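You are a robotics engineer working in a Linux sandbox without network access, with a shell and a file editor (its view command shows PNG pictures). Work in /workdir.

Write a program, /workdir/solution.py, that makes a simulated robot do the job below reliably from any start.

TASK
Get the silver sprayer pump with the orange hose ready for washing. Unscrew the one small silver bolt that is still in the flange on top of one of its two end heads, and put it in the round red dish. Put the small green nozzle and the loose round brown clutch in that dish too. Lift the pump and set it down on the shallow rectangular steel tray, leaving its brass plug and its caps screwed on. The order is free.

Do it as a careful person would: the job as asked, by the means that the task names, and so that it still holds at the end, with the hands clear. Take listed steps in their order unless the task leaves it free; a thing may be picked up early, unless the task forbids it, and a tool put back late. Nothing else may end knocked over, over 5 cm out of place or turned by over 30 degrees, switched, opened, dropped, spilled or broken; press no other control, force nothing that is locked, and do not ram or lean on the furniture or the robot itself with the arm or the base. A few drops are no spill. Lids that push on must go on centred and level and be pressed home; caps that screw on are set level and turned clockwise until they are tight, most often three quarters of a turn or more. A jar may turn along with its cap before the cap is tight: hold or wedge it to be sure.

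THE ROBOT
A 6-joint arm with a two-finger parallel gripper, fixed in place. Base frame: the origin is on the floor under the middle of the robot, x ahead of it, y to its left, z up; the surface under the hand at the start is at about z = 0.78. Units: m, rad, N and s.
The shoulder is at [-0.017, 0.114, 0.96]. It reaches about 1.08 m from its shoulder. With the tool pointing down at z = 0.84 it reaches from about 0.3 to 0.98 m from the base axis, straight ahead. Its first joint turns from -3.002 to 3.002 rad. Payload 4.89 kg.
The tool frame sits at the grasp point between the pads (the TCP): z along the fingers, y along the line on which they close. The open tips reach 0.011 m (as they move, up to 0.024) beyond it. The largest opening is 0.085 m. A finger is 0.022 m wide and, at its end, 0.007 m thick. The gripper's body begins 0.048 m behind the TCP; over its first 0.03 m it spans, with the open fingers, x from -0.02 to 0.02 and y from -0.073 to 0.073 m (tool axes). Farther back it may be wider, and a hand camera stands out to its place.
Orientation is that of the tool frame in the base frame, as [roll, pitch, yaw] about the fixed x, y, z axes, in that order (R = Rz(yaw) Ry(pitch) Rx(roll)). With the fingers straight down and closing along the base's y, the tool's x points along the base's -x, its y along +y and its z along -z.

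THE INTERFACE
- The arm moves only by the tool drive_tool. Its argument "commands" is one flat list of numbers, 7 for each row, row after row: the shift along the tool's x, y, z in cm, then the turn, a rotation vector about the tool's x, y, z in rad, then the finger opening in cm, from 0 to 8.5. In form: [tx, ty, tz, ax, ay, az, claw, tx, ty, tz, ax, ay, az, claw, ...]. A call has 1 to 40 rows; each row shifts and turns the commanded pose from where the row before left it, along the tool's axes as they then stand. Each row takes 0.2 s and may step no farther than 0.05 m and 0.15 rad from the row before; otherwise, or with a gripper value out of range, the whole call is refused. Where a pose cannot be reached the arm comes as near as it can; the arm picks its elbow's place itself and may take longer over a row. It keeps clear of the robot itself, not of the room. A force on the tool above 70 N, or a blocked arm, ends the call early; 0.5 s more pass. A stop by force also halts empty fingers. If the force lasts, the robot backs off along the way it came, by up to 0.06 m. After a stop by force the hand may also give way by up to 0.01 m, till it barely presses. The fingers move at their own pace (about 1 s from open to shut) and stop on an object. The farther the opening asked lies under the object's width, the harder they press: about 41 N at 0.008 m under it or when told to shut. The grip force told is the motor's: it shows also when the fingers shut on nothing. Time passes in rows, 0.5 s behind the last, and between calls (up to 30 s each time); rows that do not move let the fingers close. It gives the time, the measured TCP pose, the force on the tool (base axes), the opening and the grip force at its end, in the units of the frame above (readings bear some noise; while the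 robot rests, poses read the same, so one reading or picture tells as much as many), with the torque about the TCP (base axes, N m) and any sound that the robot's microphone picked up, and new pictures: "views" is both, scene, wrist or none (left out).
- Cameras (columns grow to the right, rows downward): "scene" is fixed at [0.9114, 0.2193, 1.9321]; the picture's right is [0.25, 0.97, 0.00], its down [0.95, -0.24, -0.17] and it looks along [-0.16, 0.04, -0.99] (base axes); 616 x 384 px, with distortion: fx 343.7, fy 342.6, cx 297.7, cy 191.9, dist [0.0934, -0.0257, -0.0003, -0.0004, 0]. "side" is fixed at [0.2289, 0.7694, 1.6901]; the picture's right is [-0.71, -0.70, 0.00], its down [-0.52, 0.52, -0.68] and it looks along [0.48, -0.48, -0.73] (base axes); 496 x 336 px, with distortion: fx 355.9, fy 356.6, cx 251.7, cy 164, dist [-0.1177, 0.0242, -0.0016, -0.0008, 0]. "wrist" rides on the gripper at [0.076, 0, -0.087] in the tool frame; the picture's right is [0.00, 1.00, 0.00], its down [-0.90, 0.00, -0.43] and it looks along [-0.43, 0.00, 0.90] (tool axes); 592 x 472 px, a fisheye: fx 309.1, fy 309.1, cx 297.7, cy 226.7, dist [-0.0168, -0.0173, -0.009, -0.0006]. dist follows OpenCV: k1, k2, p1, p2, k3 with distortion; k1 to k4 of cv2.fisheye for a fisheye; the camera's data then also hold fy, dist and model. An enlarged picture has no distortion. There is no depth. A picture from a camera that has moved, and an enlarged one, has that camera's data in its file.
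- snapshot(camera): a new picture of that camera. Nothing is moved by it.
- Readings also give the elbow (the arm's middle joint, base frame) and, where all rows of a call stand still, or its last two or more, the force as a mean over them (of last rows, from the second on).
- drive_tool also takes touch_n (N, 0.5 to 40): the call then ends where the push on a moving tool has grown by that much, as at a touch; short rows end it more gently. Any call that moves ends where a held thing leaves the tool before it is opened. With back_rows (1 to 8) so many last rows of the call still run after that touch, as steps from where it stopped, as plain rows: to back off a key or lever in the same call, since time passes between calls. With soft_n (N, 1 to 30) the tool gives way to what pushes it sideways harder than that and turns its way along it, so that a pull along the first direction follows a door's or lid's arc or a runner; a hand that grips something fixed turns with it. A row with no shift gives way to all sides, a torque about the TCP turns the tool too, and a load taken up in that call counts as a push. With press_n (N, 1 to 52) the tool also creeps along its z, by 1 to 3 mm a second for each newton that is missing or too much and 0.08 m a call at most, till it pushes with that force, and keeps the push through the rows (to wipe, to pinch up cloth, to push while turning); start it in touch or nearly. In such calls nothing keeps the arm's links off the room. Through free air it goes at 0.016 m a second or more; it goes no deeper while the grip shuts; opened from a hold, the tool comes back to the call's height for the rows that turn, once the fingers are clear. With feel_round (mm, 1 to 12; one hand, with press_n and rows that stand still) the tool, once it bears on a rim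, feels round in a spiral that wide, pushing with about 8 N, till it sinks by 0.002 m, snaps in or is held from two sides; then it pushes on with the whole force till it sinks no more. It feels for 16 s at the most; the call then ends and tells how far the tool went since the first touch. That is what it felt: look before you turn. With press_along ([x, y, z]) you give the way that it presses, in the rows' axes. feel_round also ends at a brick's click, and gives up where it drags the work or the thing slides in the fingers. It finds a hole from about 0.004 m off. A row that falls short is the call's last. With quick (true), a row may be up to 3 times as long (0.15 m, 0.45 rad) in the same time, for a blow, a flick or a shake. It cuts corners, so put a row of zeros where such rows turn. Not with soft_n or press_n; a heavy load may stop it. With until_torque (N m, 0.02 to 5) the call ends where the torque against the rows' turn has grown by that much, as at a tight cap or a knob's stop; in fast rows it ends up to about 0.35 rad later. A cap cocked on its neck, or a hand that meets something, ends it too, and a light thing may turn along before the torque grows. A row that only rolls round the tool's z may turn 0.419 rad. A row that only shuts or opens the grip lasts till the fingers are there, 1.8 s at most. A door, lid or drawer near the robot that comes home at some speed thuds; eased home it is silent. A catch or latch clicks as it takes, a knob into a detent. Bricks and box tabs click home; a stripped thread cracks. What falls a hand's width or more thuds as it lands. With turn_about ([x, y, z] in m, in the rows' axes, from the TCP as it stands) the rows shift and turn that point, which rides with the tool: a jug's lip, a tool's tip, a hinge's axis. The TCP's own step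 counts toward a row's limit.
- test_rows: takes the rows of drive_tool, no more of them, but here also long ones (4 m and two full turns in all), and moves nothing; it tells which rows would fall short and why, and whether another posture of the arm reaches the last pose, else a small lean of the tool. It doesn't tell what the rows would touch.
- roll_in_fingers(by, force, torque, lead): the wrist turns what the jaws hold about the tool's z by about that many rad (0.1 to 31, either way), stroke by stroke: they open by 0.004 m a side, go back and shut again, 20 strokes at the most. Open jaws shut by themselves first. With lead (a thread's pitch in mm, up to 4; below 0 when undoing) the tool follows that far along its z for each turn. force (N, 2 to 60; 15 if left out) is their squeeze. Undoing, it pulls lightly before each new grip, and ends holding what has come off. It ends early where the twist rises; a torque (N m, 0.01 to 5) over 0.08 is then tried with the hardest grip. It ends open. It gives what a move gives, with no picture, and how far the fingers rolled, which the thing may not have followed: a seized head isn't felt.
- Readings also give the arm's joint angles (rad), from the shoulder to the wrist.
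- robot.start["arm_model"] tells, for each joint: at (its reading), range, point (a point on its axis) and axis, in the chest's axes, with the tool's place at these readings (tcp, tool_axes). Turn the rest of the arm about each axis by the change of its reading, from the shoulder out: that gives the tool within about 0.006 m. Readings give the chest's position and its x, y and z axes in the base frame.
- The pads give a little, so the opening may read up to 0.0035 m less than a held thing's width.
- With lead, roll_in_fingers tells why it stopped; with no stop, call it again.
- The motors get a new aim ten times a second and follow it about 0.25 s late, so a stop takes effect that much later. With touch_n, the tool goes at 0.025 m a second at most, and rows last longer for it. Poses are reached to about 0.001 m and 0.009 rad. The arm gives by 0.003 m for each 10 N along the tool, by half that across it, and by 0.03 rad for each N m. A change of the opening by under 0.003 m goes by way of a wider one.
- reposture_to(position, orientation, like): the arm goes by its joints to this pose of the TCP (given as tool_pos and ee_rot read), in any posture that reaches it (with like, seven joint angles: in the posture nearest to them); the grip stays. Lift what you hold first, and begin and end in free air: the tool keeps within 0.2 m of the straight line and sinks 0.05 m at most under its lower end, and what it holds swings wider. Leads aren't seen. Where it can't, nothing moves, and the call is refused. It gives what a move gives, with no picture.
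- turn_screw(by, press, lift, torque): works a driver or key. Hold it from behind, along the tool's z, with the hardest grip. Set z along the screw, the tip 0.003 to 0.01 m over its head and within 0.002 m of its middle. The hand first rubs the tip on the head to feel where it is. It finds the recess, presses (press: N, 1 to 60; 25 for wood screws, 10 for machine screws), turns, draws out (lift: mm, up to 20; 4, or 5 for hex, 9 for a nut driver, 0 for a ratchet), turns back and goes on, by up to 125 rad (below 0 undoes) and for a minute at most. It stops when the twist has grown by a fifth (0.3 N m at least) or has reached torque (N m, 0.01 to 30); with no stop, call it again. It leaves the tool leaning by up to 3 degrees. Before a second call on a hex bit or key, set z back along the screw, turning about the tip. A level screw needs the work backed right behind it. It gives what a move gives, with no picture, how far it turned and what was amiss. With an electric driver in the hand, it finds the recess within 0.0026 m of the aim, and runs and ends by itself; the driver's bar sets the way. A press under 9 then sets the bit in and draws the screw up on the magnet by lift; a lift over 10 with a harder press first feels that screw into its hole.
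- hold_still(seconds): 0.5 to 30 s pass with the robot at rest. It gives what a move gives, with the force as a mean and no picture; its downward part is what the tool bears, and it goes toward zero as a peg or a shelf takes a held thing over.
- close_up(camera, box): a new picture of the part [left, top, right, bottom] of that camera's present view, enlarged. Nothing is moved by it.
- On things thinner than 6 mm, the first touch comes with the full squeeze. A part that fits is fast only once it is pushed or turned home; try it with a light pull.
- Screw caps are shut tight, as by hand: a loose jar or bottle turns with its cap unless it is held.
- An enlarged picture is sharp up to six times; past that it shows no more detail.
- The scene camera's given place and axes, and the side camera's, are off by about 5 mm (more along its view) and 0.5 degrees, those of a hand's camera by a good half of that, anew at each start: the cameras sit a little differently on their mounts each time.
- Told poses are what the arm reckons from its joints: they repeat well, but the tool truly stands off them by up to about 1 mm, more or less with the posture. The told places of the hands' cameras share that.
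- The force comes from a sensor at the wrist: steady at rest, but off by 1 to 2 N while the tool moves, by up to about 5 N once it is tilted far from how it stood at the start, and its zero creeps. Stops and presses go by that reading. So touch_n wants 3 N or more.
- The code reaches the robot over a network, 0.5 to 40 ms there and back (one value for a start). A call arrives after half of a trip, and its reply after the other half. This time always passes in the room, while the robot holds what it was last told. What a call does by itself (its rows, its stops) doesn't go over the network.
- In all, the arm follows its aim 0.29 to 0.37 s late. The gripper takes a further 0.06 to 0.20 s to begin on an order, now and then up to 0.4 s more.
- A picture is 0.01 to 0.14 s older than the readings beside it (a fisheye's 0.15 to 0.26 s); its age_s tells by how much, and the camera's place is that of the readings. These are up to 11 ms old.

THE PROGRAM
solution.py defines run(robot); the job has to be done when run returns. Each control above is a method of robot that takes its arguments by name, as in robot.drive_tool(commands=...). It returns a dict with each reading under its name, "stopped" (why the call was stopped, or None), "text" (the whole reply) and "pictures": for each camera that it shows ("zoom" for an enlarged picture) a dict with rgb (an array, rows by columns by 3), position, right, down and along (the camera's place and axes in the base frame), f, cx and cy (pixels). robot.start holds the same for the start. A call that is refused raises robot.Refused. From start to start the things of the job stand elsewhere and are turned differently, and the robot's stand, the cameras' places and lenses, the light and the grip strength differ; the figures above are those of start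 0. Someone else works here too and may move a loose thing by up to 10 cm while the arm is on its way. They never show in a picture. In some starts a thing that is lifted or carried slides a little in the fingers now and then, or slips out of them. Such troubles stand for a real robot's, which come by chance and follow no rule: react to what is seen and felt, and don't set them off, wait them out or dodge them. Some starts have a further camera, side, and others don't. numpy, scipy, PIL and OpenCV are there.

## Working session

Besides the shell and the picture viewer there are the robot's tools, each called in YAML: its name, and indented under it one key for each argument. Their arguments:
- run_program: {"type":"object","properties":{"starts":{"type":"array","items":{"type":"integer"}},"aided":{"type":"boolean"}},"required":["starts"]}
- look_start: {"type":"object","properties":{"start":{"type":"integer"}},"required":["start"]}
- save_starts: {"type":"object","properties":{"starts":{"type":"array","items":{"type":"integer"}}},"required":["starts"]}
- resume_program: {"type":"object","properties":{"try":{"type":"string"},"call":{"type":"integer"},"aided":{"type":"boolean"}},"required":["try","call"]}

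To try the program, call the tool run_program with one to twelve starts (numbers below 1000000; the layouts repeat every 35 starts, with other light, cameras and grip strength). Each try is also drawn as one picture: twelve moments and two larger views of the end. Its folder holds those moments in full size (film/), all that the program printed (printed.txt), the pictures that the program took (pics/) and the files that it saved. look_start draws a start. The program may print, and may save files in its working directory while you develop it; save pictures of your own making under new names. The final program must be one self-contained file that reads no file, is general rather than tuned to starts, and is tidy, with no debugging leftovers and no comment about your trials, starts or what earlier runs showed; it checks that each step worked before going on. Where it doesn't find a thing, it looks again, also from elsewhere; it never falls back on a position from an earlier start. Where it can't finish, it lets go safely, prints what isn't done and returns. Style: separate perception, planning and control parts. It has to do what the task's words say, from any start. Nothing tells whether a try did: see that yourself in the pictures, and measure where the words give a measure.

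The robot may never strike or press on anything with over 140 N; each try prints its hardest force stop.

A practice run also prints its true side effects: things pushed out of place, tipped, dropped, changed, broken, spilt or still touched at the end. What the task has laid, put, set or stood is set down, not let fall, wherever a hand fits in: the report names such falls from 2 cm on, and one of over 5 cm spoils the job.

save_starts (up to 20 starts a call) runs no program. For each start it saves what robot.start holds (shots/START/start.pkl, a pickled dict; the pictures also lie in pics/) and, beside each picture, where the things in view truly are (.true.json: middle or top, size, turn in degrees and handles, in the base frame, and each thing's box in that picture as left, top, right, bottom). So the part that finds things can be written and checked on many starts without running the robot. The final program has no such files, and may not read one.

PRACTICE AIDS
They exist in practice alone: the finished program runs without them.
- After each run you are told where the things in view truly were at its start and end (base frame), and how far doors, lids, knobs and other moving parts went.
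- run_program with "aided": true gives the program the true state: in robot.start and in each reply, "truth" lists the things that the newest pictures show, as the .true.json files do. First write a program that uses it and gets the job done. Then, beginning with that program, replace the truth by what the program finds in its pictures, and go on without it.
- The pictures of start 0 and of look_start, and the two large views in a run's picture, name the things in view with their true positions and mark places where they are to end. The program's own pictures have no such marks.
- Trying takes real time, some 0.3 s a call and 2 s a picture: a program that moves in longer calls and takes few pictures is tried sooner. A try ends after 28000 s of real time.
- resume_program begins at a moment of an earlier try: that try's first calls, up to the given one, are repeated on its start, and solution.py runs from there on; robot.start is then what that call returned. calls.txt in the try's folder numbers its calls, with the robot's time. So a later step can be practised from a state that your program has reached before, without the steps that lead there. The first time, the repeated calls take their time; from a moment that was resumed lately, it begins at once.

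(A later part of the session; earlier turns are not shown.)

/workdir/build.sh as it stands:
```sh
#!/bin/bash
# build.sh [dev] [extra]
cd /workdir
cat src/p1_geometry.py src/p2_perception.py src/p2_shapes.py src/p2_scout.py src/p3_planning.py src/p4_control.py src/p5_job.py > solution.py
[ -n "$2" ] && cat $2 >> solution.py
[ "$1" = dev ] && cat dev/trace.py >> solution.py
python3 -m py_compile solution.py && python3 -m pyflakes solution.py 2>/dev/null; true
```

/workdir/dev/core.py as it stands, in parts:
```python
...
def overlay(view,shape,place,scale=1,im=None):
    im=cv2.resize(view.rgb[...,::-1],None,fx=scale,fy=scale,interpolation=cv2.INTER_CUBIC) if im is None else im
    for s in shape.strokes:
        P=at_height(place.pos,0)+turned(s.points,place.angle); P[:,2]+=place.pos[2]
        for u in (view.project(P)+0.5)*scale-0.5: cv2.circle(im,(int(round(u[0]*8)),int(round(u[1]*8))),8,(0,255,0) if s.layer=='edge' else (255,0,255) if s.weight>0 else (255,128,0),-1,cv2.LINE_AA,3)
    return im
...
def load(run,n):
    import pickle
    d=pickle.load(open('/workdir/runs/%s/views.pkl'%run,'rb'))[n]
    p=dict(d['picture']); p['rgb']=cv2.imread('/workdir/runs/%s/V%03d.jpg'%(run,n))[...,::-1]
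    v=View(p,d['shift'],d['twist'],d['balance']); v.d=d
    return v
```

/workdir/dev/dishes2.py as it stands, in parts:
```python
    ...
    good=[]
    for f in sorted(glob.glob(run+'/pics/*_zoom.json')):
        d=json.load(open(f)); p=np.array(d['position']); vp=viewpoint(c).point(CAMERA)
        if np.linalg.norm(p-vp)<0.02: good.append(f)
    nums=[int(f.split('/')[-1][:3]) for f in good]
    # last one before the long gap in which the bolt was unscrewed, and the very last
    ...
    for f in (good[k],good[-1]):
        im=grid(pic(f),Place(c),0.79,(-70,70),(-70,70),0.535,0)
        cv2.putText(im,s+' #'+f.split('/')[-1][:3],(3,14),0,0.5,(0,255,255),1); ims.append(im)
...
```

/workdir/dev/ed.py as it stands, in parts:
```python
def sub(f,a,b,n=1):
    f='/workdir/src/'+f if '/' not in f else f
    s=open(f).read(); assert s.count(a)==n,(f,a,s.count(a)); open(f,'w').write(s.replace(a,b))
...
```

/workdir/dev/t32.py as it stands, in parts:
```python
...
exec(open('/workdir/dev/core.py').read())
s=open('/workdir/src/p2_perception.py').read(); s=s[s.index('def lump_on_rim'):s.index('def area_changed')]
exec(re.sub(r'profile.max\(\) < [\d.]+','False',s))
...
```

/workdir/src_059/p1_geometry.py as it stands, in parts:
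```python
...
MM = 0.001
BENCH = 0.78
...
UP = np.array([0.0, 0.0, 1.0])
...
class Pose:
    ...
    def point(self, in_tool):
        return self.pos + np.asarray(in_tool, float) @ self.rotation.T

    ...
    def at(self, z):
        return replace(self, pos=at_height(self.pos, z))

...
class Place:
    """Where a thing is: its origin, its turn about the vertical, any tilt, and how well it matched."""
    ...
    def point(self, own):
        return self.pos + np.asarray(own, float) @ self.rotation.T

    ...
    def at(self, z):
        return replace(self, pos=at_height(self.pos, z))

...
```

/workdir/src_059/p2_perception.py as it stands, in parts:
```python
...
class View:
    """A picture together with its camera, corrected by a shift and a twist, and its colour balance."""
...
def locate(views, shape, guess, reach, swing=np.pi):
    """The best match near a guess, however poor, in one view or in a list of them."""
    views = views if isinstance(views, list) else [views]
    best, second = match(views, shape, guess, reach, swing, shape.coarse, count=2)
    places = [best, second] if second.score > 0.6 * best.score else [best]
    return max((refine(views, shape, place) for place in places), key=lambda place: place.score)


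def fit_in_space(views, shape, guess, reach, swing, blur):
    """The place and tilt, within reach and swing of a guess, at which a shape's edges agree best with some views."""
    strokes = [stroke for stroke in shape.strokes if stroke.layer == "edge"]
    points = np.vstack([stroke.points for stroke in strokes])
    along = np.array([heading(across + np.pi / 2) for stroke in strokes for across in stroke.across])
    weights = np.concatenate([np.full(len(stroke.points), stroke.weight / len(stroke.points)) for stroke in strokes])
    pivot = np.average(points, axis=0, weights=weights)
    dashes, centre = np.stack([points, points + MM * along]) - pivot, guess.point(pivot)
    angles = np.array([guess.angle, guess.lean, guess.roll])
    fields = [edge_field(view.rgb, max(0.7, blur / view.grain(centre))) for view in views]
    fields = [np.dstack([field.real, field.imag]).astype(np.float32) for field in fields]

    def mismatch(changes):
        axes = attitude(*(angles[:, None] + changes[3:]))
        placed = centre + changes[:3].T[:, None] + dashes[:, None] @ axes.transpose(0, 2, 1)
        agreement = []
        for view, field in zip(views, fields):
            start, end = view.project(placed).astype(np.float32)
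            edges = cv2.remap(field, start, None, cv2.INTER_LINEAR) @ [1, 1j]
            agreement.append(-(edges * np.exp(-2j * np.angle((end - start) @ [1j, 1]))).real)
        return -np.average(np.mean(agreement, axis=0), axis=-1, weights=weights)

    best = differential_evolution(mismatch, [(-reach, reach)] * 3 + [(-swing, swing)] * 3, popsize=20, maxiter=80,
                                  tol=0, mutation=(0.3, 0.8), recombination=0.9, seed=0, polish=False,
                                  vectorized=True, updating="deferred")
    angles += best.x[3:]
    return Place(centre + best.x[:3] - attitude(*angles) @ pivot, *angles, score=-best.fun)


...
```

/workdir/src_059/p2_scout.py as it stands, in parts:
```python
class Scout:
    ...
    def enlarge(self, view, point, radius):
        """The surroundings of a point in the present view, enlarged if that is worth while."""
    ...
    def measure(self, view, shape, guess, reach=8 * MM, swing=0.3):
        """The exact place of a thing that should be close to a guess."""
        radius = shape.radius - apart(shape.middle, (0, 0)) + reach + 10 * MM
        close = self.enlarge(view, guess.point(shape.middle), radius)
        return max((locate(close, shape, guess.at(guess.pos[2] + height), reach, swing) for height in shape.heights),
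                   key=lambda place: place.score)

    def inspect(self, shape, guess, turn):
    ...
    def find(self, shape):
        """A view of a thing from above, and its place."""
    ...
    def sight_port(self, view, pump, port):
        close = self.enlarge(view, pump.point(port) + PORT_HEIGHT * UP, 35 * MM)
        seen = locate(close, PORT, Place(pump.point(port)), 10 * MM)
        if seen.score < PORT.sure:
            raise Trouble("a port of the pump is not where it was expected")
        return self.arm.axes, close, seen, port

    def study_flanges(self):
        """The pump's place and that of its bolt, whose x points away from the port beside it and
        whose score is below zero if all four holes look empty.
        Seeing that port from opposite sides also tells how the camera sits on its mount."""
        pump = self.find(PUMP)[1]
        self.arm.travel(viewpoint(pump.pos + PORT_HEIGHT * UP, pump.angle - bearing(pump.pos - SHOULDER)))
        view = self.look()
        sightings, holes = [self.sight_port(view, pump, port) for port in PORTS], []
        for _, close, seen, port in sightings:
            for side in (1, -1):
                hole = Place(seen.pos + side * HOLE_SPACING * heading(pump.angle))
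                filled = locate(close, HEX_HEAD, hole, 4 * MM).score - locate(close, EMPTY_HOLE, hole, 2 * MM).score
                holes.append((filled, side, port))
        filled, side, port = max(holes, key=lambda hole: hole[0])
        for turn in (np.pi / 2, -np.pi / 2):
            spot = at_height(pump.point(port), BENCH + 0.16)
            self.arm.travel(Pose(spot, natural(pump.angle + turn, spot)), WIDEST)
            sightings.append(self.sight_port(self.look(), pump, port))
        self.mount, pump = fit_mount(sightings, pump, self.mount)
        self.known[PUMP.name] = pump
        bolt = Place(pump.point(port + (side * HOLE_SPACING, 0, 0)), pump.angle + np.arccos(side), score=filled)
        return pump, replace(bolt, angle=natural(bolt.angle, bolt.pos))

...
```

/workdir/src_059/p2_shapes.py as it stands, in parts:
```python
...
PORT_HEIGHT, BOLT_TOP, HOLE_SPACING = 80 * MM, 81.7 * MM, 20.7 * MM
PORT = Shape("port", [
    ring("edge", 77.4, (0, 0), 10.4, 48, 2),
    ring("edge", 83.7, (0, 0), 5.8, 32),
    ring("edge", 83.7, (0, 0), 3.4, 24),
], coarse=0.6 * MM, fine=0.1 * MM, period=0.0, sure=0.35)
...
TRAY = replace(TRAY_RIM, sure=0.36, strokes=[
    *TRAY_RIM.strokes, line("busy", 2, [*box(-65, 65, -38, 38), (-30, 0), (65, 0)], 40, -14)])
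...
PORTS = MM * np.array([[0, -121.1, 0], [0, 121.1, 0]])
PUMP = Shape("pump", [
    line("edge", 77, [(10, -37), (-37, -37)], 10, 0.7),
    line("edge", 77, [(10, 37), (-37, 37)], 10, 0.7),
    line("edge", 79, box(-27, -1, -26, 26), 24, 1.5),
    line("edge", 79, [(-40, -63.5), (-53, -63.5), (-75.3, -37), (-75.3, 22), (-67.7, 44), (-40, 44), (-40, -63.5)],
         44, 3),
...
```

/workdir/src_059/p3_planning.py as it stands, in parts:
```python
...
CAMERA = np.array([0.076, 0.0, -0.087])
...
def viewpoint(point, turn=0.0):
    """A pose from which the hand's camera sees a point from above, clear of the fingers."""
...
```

```bash
cd /workdir && python3 dev/dishes2.py 060 139:1.022:0.027 140:0.989:0.058 141:1.081:0.044 142:0.89:0.212 143:1.048:-0.02 144:0.966:0.105 145:1.038:0.051 146:1.029:0.078 147:0.995:-0.047 148:0.996:0.015 149:1.044:0.045 150:0.993:0.024; cat src/p2_shapes.py; ls runs/060_start149/pics | head -60 | tr '\n' ' '
```

```text
# What the things look like from above, in mm; heights count from the bench.

def both_ways(*strokes):
    """The strokes and their copies turned by half a turn."""
    return [*strokes, *(replace(stroke, points=turned(stroke.points, np.pi), across=stroke.across + np.pi)
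                        for stroke in strokes)]


def hexagon(across_flats):
    angles = np.radians(np.arange(30, 391, 60))
    return across_flats / np.sqrt(3) * np.column_stack([np.cos(angles), np.sin(angles)])


PORT_HEIGHT, BOLT_TOP, HOLE_SPACING = 80 * MM, 81.7 * MM, 20.7 * MM

PORT = Shape("port", [
    ring("edge", 77.4, (0, 0), 10.4, 48, 2),
    ring("edge", 83.7, (0, 0), 5.8, 32),
    ring("edge", 83.7, (0, 0), 3.4, 24),
], coarse=0.6 * MM, fine=0.1 * MM, period=0.0, sure=0.35)

HEX_HEAD = Shape("bolt head", [line("edge", 81.6, hexagon(9.7), 60)],
                 coarse=0.25 * MM, fine=0.1 * MM, period=np.pi / 3)

EMPTY_HOLE = Shape("empty hole", [ring("edge", 77.1, (0, 0), 2.8, 24)],
                   coarse=0.25 * MM, fine=0.1 * MM, period=0.0)

CLUTCH = Shape("clutch", both_ways(
    ring("edge", 11, (0, 0), 25, 16, 1.5, arc=(33, 153)),
    ring("edge", 11, (16, 0), 3.6, 10),
    line("edge", 11, [(20, 11.5), (13, 11.3), (5, 9), (-4, 9), (-7, 7), (-9, 2), (-9, -2), (-12, -6), (-16, -7.2)],
         16, 1.5),
    ring("light", 11, (0, 0), 20, 8, 1.5, arc=(50, 140)),
    line("light", 11, [(-18, -9), (-10, -7.5), (-7, -4), (-6, 5)], 6, -1),
    ring("light", 11, (16, 0), 1, 2, -0.5),
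    ring("busy", 11, (0, 0), 19, 8, -1.5, arc=(45, 150)),
), coarse=2 * MM, fine=0.4 * MM, period=np.pi, sure=0.62)

NOZZLE = Shape("nozzle", [
    line("green", 6, [(-7, 0), (7, 0)], 8),
    line("green", 6, [(2, -2.5), (7, -2.5), (7, 2.5), (2, 2.5)], 8),
    line("green", 6, box(-13, 13, -8, 8), 24, -3),
    line("edge", 6, [(0, -3), (-9, -3), (-9, 3), (0, 3)], 12, 0.5),
    line("edge", 6, [(0, -4.6), (9, -4.6), (9, 4.6), (0, 4.6)], 12, 0.5),
], coarse=2 * MM, fine=0.3 * MM)

DISH_RIM = 28 * MM
DISH = Shape("dish", [
    ring("red", 28, (0, 0), 76, 48, 2),
    ring("red", 28, (0, 0), 95, 48, -2),
    ring("red", 12, (0, 0), 52, 32),
    ring("edge", 28, (0, 0), 80, 64, 2),
    ring("edge", 28, (0, 0), 75.5, 48),
    ring("edge", 12, (0, 0), 60.5, 48),
], coarse=4 * MM, fine=1 * MM, period=0.0, sure=0.45)

TRAY_RIM = Shape("tray", both_ways(
    line("edge", 22, [(-86, 67), (86, 67)], 40, 1.4),
    line("edge", 22, [(94, -59), (94, 59)], 28),
    line("edge", 2, [(-80, 61), (80, 61), (88, 53), (88, -53)], 40, 0.8),
    line("ridge", 22, [(-86, 67), (86, 67), (94, 59), (94, -59), (86, -67)], 70, 2.5),
), coarse=4 * MM, fine=0.5 * MM, period=np.pi, sure=0.26)

TRAY = replace(TRAY_RIM, sure=0.36, strokes=[
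    *TRAY_RIM.strokes, line("busy", 2, [*box(-65, 65, -38, 38), (-30, 0), (65, 0)], 40, -14)])

# The pump's x points away from its clutch drum; its origin is midway between the two ports.
PORTS = MM * np.array([[0, -121.1, 0], [0, 121.1, 0]])
PUMP = Shape("pump", [
    line("edge", 77, [(10, -37), (-37, -37)], 10, 0.7),
    line("edge", 77, [(10, 37), (-37, 37)], 10, 0.7),
    line("edge", 79, box(-27, -1, -26, 26), 24, 1.5),
    line("edge", 79, [(-40, -63.5), (-53, -63.5), (-75.3, -37), (-75.3, 22), (-67.7, 44), (-40, 44), (-40, -63.5)],
         44, 3),
    line("edge", 82, box(-62.6, -51.6, -21, 15.5), 20),
    line("edge", 88.5, [(-124, -40), (-124, 40)], 12),
    line("edge", 88.5, [(-115.5, -40), (-115.5, 40)], 12),
    line("edge", 77, [(32.5, -32), (32.5, 32)], 10, 0.7),
    line("edge", 88.5, hexagon(25) + (18, 0), 18, 0.7),
    ring("edge", 77, (0, -121.1), 10.4, 14),
    ring("edge", 77, (0, 121.1), 10.4, 14),
    line("orange", 40, [(-71, -98), (-56, -110), (-36, -117)], 10),
    ring("orange", 50, (-99, -80), 7, 8, 0.5),
    ring("warm", 88.5, (18, 0), 6, 6, 0.5),
], coarse=4 * MM, fine=0.6 * MM, sure=0.35)

# A pump that rests on something is nearer to the camera, and matches less well.
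TILTED_PUMP = replace(PUMP, heights=tuple(MM * np.arange(0, 25, 6)), sure=0.2)

# The spanner's origin is the middle of its open jaw, which faces along x. In the hand only
# the jaw shows, and the pads fix its direction.
JAW = Shape("jaw", [
    ring("edge", 6, (0, 0), 11.2, 18, 2, arc=(45, 315)),
    line("edge", 6, [(9, 5.3), (-2, 5.3), (-4.3, 0), (-2, -5.3), (9, -5.3)], 12, 2),
    ring("light", 6, (0, 0), 8, 8, 2, arc=(60, 300)),
    line("light", 6, [(0, 0), (10, 0)], 4, -1),
    ring("light", 6, (0, 0), 15, 8, -1, arc=(-130, 130)),
], coarse=1 * MM, fine=0.3 * MM, period=0.0, sure=0.25)

SPANNER = Shape("10 mm spanner", [
    *JAW.strokes,
    line("edge", 4, [(-13, 3.9), (-100, 3.9)], 16),
    line("edge", 4, [(-13, -3.9), (-100, -3.9)], 16),
], coarse=2 * MM, fine=0.3 * MM, sure=0.66)

# After a fall the spanner may stand on its edge. This shape's origin is the middle of the shaft.
SPANNER_EDGE = Shape("spanner's edge", both_ways(
    line("ridge", 13, [(0, 0), (70, 0)], 16, 2),
    line("edge", 12, [(-55, 2.3), (55, 2.3)], 22),
    line("light", 15, [(60, 0), (72, 0)], 4, 0.5),
    line("ridge", 12, [(82, 0), (100, 0)], 6, -1),
    line("busy", 8, [(-50, 16), (50, 16)], 16, -0.7),
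), coarse=2 * MM, fine=0.5 * MM, period=np.pi, sure=0.6)

# A bolt that has fallen may lie or stand any way up, so it is little more than a lump on plain ground.
FALLEN_BOLT = Shape("bolt", [
    ring("edge", 6, (0, 0), 6, 24, 2),
    ring("warm", 6, (0, 0), 3.5, 8),
    ring("busy", 5, (0, 0), 2.5, 8),
    ring("busy", 5, (0, 0), 5.5, 16, 2),
    ring("busy", 5, (0, 0), 12, 24, -1.5),
], coarse=1 * MM, fine=0.5 * MM, period=0.0, sure=0.25)
000_scene.json 000_scene.png 000_side.json 000_side.png 000_wrist.json 000_wrist.png 001_scene.json 001_scene.png 004_wrist.json 004_wrist.png 005_zoom.json 005_zoom.png 007_wrist.json 007_wrist.png 008_zoom.json 008_zoom.png 009_zoom.json 009_zoom.png 015_wrist.json 015_wrist.png 016_zoom.json 016_zoom.png 019_wrist.json 019_wrist.png 020_zoom.json 020_zoom.png 021_zoom.json 021_zoom.png 027_wrist.json 027_wrist.png 028_zoom.json 028_zoom.png 031_wrist.json 031_wrist.png 032_zoom.json 032_zoom.png 033_zoom.json 033_zoom.png 039_wrist.json 039_wrist.png 040_zoom.json 040_zoom.png 042_wrist.json 042_wrist.png 043_zoom.json 043_zoom.png 044_zoom.json 044_zoom.png 052_wrist.json 052_wrist.png 053_zoom.json 053_zoom.png 055_wrist.json 055_wrist.png 056_zoom.json 056_zoom.png 057_zoom.json 057_zoom.png 063_wrist.json 063_wrist.png 
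```

View /workdir/v/a.png

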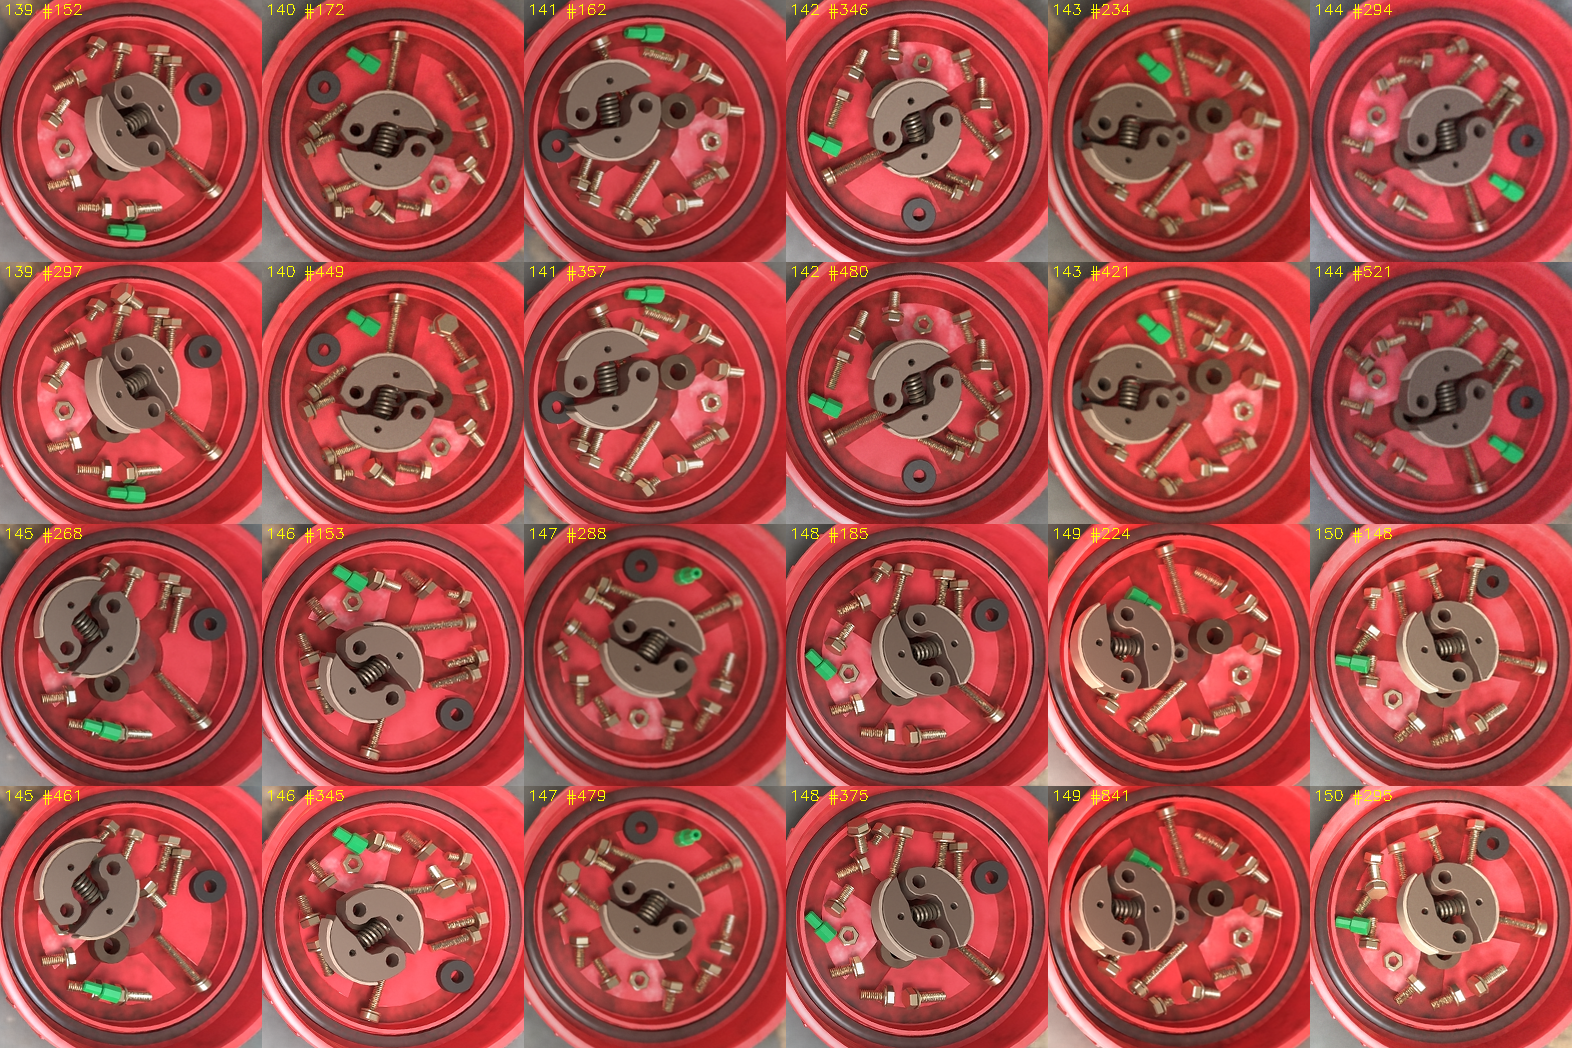

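```bash
cd /workdir && sed 's/0.535,0)/0.28,0)/' dev/dishes2.py > dev/dishes3.py && python3 dev/dishes3.py 060 141:1.081:0.044 143:1.048:-0.02 149:1.044:0.045 && ls runs/060_start149/pics | grep png | tail -40 | tr '\n' ' '; tail -5 runs/060_start149/calls.txt | cut -c1-200
```

```text
833_wrist.png 834_zoom.png 835_zoom.png 840_wrist.png 841_zoom.png 843_wrist.png 844_zoom.png 846_wrist.png 847_zoom.png 848_zoom.png 850_wrist.png 851_zoom.png 853_wrist.png 854_zoom.png 859_wrist.png 860_zoom.png 868_wrist.png 869_zoom.png 870_wrist.png 871_zoom.png 872_scene.png 874_wrist.png 876_wrist.png 877_zoom.png 879_wrist.png 880_zoom.png 890_wrist.png 891_zoom.png 904_wrist.png 905_zoom.png 906_wrist.png 907_zoom.png 916_wrist.png 918_wrist.png 921_wrist.png 923_wrist.png 925_wrist.png 927_wrist.png 930_wrist.png 931_zoom.png 1153 2247.0 s drive_tool
1154 2247.0 s snapshot
1155 2250.5 s drive_tool
1156 2252.3 s drive_tool
1157 2253.1 s drive_tool
```

View /workdir/v/a.png

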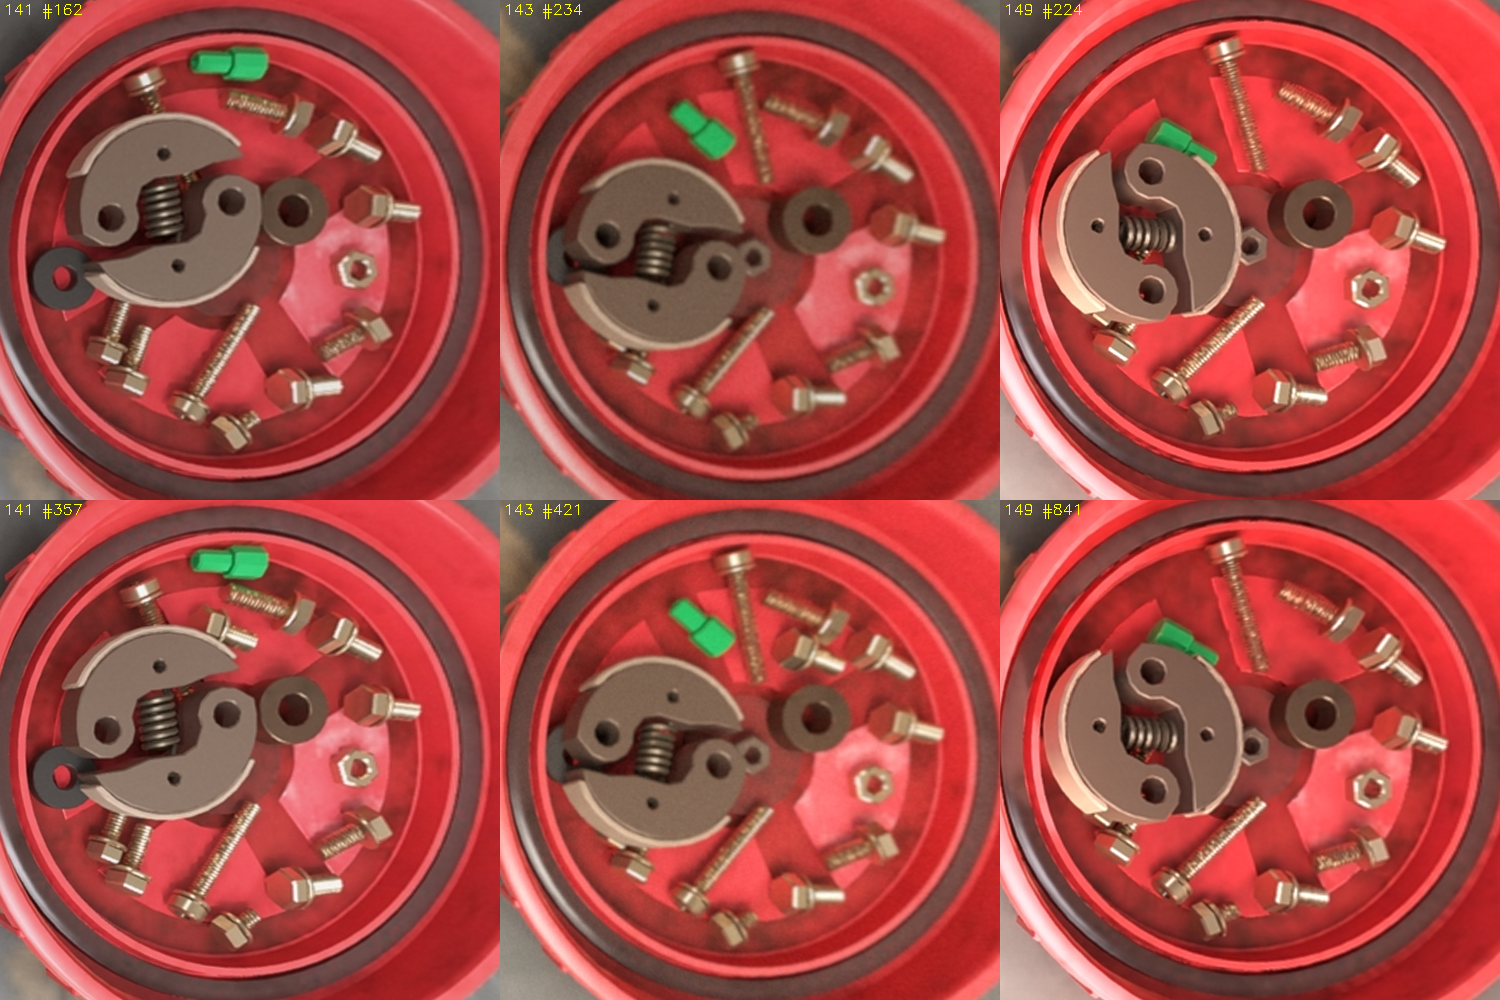

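```bash
cd /workdir && for f in dev/dishes2.py dev/dishes3.py; do sed -i "s/sorted(glob.glob(run+'\/pics\/\*_zoom.json'))/sorted(glob.glob(run+'\/pics\/*_zoom.json'),key=lambda f:int(f.split('\/')[-1].split('_')[0]))/; s/int(f.split('\/')\[-1\]\[:3\])/int(f.split('\/')[-1].split('_')[0])/; s/f.split('\/')\[-1\]\[:3\]/f.split('\/')[-1].split('_')[0]/" $f; done; python3 dev/dishes2.py 060 149:1.044:0.045 && python3 - <<'EOF'
import cv2,numpy as np,glob
R='/workdir/runs/060_start149/pics/'
a=cv2.imread('/workdir/v/a.png'); top=np.hstack([a[:262],a[262:]]); top=cv2.resize(top,(600,300))
row1=np.hstack([top]+[cv2.resize(cv2.imread(R+n+'_zoom.png'),(300,300)) for n in ('008','009','020')])
row2=np.hstack([cv2.resize(cv2.imread(R+n+'.png'),(500,400)) for n in ('004_wrist','007_wrist','000_scene')])
cv2.imwrite('/workdir/v/b.png',np.vstack([row1,row2]))
EOF
```

```text
(no output)
```

View /workdir/v/b.png

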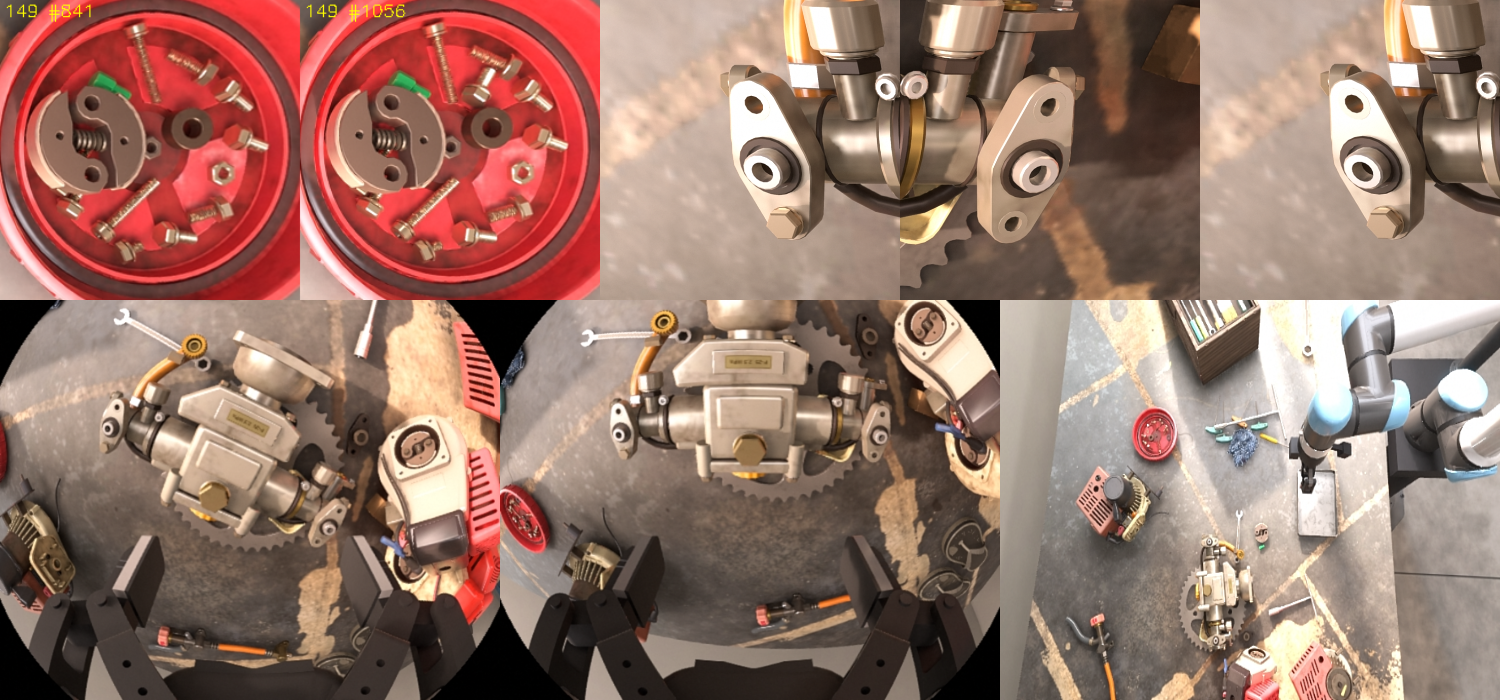

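```bash
cd /workdir && cat > dev/t37.py <<'EOF'
import json,glob
exec(open('/workdir/dev/core.py').read())
exec(open('/workdir/src/p3_planning.py').read())
R='/workdir/runs/060_start149/pics/'
def pic(n,R=R,bal=None):
    d=json.load(open(R+n+'.json')); d['rgb']=cv2.imread(R+n+'.png')[...,::-1]; return View(d,balance=bal)
bal=pic('000_wrist').balance
if __name__=='__main__':
    P=Place(np.array([0.804,0.4805,BENCH]),0.14)
    pump=locate(pic('005_zoom',bal=bal),PUMP,P,0.02,0.3); print(pump)
    for n,port in (('008',0),('009',1),('020',0),('021',1),('032',0),('033',1)):
        v=pic(n+'_zoom',bal=bal)
        for dz in (0,-4,4):
            s=locate(v,PORT,Place(pump.point(PORTS[port])+dz*MM*UP),10*MM); print(n,dz,np.round((s.pos-pump.point(PORTS[port]))*1000,1),round(s.score,3),end=' | ')
        print()
    ims=[overlay(pic(n+'_zoom',bal=bal),PORT,locate(pic(n+'_zoom',bal=bal),PORT,Place(pump.point(PORTS[p])),10*MM)) for n,p in (('008',0),('009',1))]
    cv2.imwrite('/workdir/v/b.png',np.hstack(ims))
EOF
python3 dev/t37.py; cat runs/060_start149/pics/007_wrist.json
```

```text
Place(pos=array([0.80368, 0.48202, 0.78   ]), angle=np.float64(0.11433057572234794), lean=0.0, roll=0.0, score=0.4243907332420349)
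008 0 [ 3.7 -2.9  0. ] 0.435 | 008 -4 [ 5.7 -5.1 -4. ] 0.404 | 008 4 [ 2.1 -0.6  4. ] 0.621 | 
009 0 [-1.8  2.4  0. ] 0.357 | 009 -4 [-0.5  5.  -4. ] 0.322 | 009 4 [-3.3 -0.   4. ] 0.492 | 
020 0 [ 4.3 -3.   0. ] 0.458 | 020 -4 [ 5.9 -4.8 -4. ] 0.402 | 020 4 [ 2.3 -0.3  4. ] 0.594 | 
021 0 [-1.8  2.6  0. ] 0.356 | 021 -4 [-0.8  5.6 -4. ] 0.316 | 021 4 [-3.   0.3  4. ] 0.486 | 
032 0 [ 4.3 -3.   0. ] 0.438 | 032 -4 [ 5.9 -4.9 -4. ] 0.409 | 032 4 [ 2.3 -0.4  4. ] 0.586 | 
033 0 [-1.9  3.2  0. ] 0.334 | 033 -4 [-0.5  5.3 -4. ] 0.318 | 033 4 [-3.1  0.2  4. ] 0.506 | 
{"position": [0.7307, 0.4714, 1.0761], "right": [-0.1487, 0.9888, 0.0016], "down": [0.832, 0.1243, 0.5406], "along": [0.5343, 0.0817, -0.8413], "f": 309.1, "cx": 297.7, "cy": 226.7, "fy": 309.1, "dist": [-0.0168, -0.0173, -0.009, -0.0006], "model": "fisheye", "age_s": 0.189}
```

View /workdir/v/b.png

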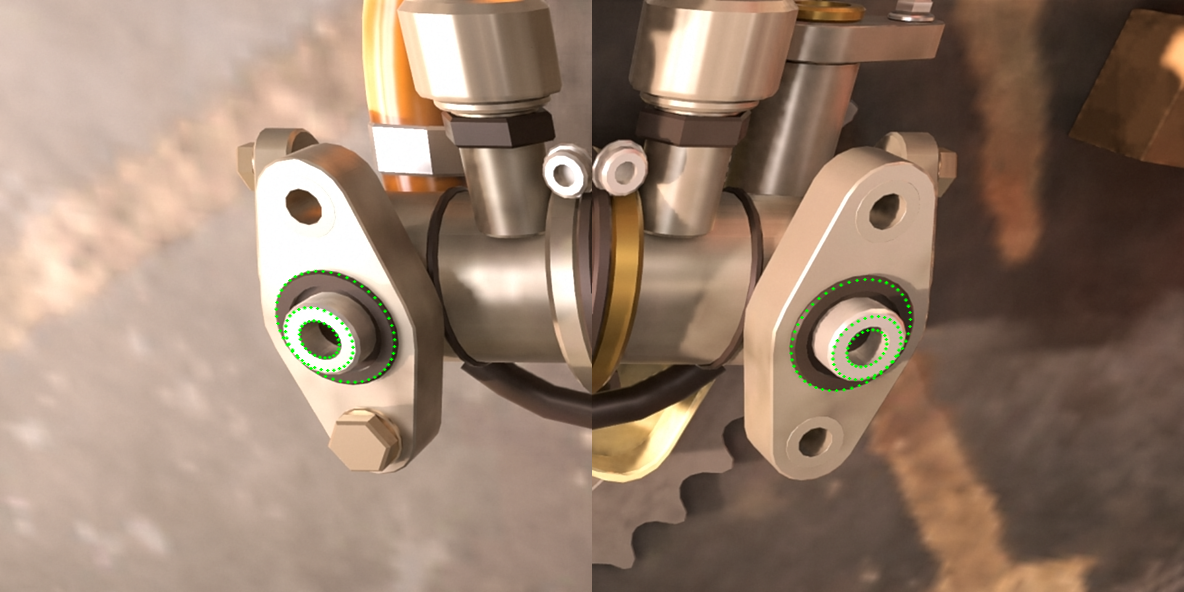

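```bash
cd /workdir && grep -h -m1 "fit_mount" runs/0[345]*/log.txt | sed 's/.*-> \[\[//; s/\].*//' | python3 -c "
import sys,numpy as np
A=np.array([[float(x) for x in l.split()] for l in sys.stdin if len(l.split())==6]); print(len(A)); print(A.mean(0).round(1),A.std(0).round(1)); print(A.min(0),A.max(0))"
cat > dev/t38.py <<'EOF'
exec(open('/workdir/dev/t37.py').read().split("if __name__")[0])
P=Place(np.array([0.804,0.4805,BENCH]),0.14)
pump=locate(pic('005_zoom',bal=bal),PUMP,P,0.02,0.3)
for n,port in (('008',0),('009',1)):
    v=pic(n+'_zoom',bal=bal)
    print(n,[round(locate(v,PORT,Place(pump.point(PORTS[port])+dz*MM*UP),12*MM).score,2) for dz in range(-4,18,2)])
T=Place(np.array([0.45,0.23,BENCH]),np.pi/2)
k=0
for f in sorted(glob.glob(R+'*_wrist.json'),key=lambda f:int(f.split('/')[-1].split('_')[0])):
    d=json.load(open(f)); n=f.split('/')[-1][:-5]
    if np.linalg.norm(np.array(d['position'])-viewpoint(T.pos).point(CAMERA))<0.03 and k<3:
        k+=1; v=pic(n,bal=bal)
        print(n,[round(locate(v,TRAY,T.at(BENCH+dz*MM),12*MM,0.2).score,2) for dz in range(-4,18,2)])
EOF
python3 dev/t38.py
```

```text
86
[ 0.2 -0.1 -1.5 -0.7 -0.8 -1.2] [1.8 1.5 3.  4.  1.5 2.6]
[-3.1 -3.8 -8.4 -9.3 -4.5 -8.3] [ 4.   3.8  7.3 11.1  2.3  3.7]
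008 [0.4, 0.46, 0.44, 0.48, 0.62, 0.66, 0.66, 0.64, 0.55, 0.47, 0.43]
009 [0.32, 0.33, 0.36, 0.4, 0.49, 0.57, 0.58, 0.56, 0.47, 0.38, 0.34]
241_wrist [0.33, 0.31, 0.37, 0.5, 0.57, 0.54, 0.44, 0.37, 0.37, 0.34, 0.31]
247_wrist [0.37, 0.3, 0.39, 0.48, 0.55, 0.57, 0.42, 0.37, 0.31, 0.33, 0.32]
251_wrist [0.37, 0.3, 0.37, 0.46, 0.53, 0.58, 0.45, 0.4, 0.33, 0.31, 0.36]
```

```bash
cd /workdir && cat > /tmp/e.py <<'EOF'
exec(open('/workdir/dev/ed.py').read())
sub('p2_perception.py', '''def fit_in_space(''', '''def locate_in_depth(view, shape, guess, reach, swing=np.pi):
    """The best match near a guess at any of a shape's heights."""
    return max((locate(view, shape, guess.at(guess.pos[2] + height), reach, swing) for height in shape.heights),
               key=lambda place: place.score)


def fit_in_space(''')
sub('p2_scout.py', '''        close = self.enlarge(view, guess.point(shape.middle), radius)
        return max((locate(close, shape, guess.at(guess.pos[2] + height), reach, swing) for height in shape.heights),
                   key=lambda place: place.score)
''', '''        return locate_in_depth(self.enlarge(view, guess.point(shape.middle), radius), shape, guess, reach, swing)
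''')
sub('p2_scout.py', "seen = locate(close, PORT, Place(pump.point(port)), 10 * MM)", "seen = locate_in_depth(close, PORT, Place(pump.point(port)), 10 * MM)")
sub('p2_scout.py', "        pump = self.find(PUMP)[1]\n", "        pump = self.find(PUMP)[1].at(BENCH)\n")
sub('p2_shapes.py', '''PORT_HEIGHT, BOLT_TOP, HOLE_SPACING = 80 * MM, 81.7 * MM, 20.7 * MM
''', '''PORT_HEIGHT, BOLT_TOP, HOLE_SPACING = 80 * MM, 81.7 * MM, 20.7 * MM

# Until the hand camera's place on its mount is known, things may look this much higher than they are.
DEPTH_ERRORS = tuple(MM * np.arange(-8, 9, 4))
''')
sub('p2_shapes.py', "], coarse=0.6 * MM, fine=0.1 * MM, period=0.0, sure=0.35)", "], coarse=0.6 * MM, fine=0.1 * MM, period=0.0, sure=0.35, heights=DEPTH_ERRORS)")
sub('p2_shapes.py', "], coarse=4 * MM, fine=0.6 * MM, sure=0.35)", "], coarse=4 * MM, fine=0.6 * MM, sure=0.35, heights=DEPTH_ERRORS)")
EOF
python3 /tmp/e.py && grep -n "PUMP\b" src/*.py | grep -v "^src/p2_shapes" | cut -c1-170; grep -n "left the tool" -r runs/060_start140/calls.txt | head; sed -n 1,3p runs/060_start140/calls.txt
```

```text
src/p2_scout.py:112:        pump = self.find(TILTED_PUMP)[1]
src/p2_scout.py:113:        views = self.look_all_round(pump.point(PUMP.middle * (1, 1, 0.5)))
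src/p2_scout.py:114:        pump = fit_in_space(views, PUMP, pump, 20 * MM, 0.3, 2 * MM)
src/p2_scout.py:115:        if pump.score < TILTED_PUMP.sure:
src/p2_scout.py:116:            del self.known[PUMP.name]
src/p2_scout.py:118:        self.known[PUMP.name] = pump
src/p2_scout.py:132:        pump = self.find(PUMP)[1].at(BENCH)
src/p2_scout.py:147:        self.known[PUMP.name] = pump
src/p3_planning.py:11:OVER_PUMP = BENCH + 0.105     # at this height the underside of a load passes over the pump,
src/p3_planning.py:78:WHOLE_PUMP = Part(PUMP, [(0.0, (-0.023, 0, 0), 0.0), (np.pi, (-0.023, 0, 0), 3.0)],
src/p3_planning.py:260:            return OVER_PUMP + hang
src/p3_planning.py:288:    return OVER_RIMS if clearance(way, columns) > radius else OVER_PUMP
src/p4_control.py:116:        pump = self.scout.known.get(PUMP.name)
src/p4_control.py:117:        return pump_columns(pump) if pump and part is not WHOLE_PUMP else NOTHING
src/p4_control.py:149:        grasp = plan_grasp(WHOLE_PUMP, level, view, NOTHING)
src/p4_control.py:151:        seen = fit_in_space([self.scout.look()], PUMP, pump, 2 * MM, 0.015, 0.8 * MM)
src/p4_control.py:152:        if seen.score < TILTED_PUMP.sure:
src/p4_control.py:162:        self.close_on(WHOLE_PUMP)
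src/p5_job.py:192:        self.hand.carry(self.arm.aim.at(OVER_PUMP + fingertip(0)))
src/p5_job.py:233:        self.hand.carry(arm.aim.at(OVER_PUMP + fingertip(0)), ready.at(OVER_PUMP + fingertip(0)), ready)
1 0.1 s snapshot
2 10.8 s drive_tool
3 10.8 s snapshot
```

```bash
cd /workdir && for f in runs/0[345]*/log.txt; do echo "$f $(grep -m1 fit_mount $f | sed 's/.*-> \[\[//; s/\].*//')"; done | awk 'NF==7 && ($4<-7 || $4>5)'; ./build.sh dev
```

```text
runs/040_start64/log.txt  2.5 -2.8 -8.4  0.6 -0.1  0.9
runs/050_start83/log.txt  0.7 -0.7  7.3  2.1  0.5 -4.1
```

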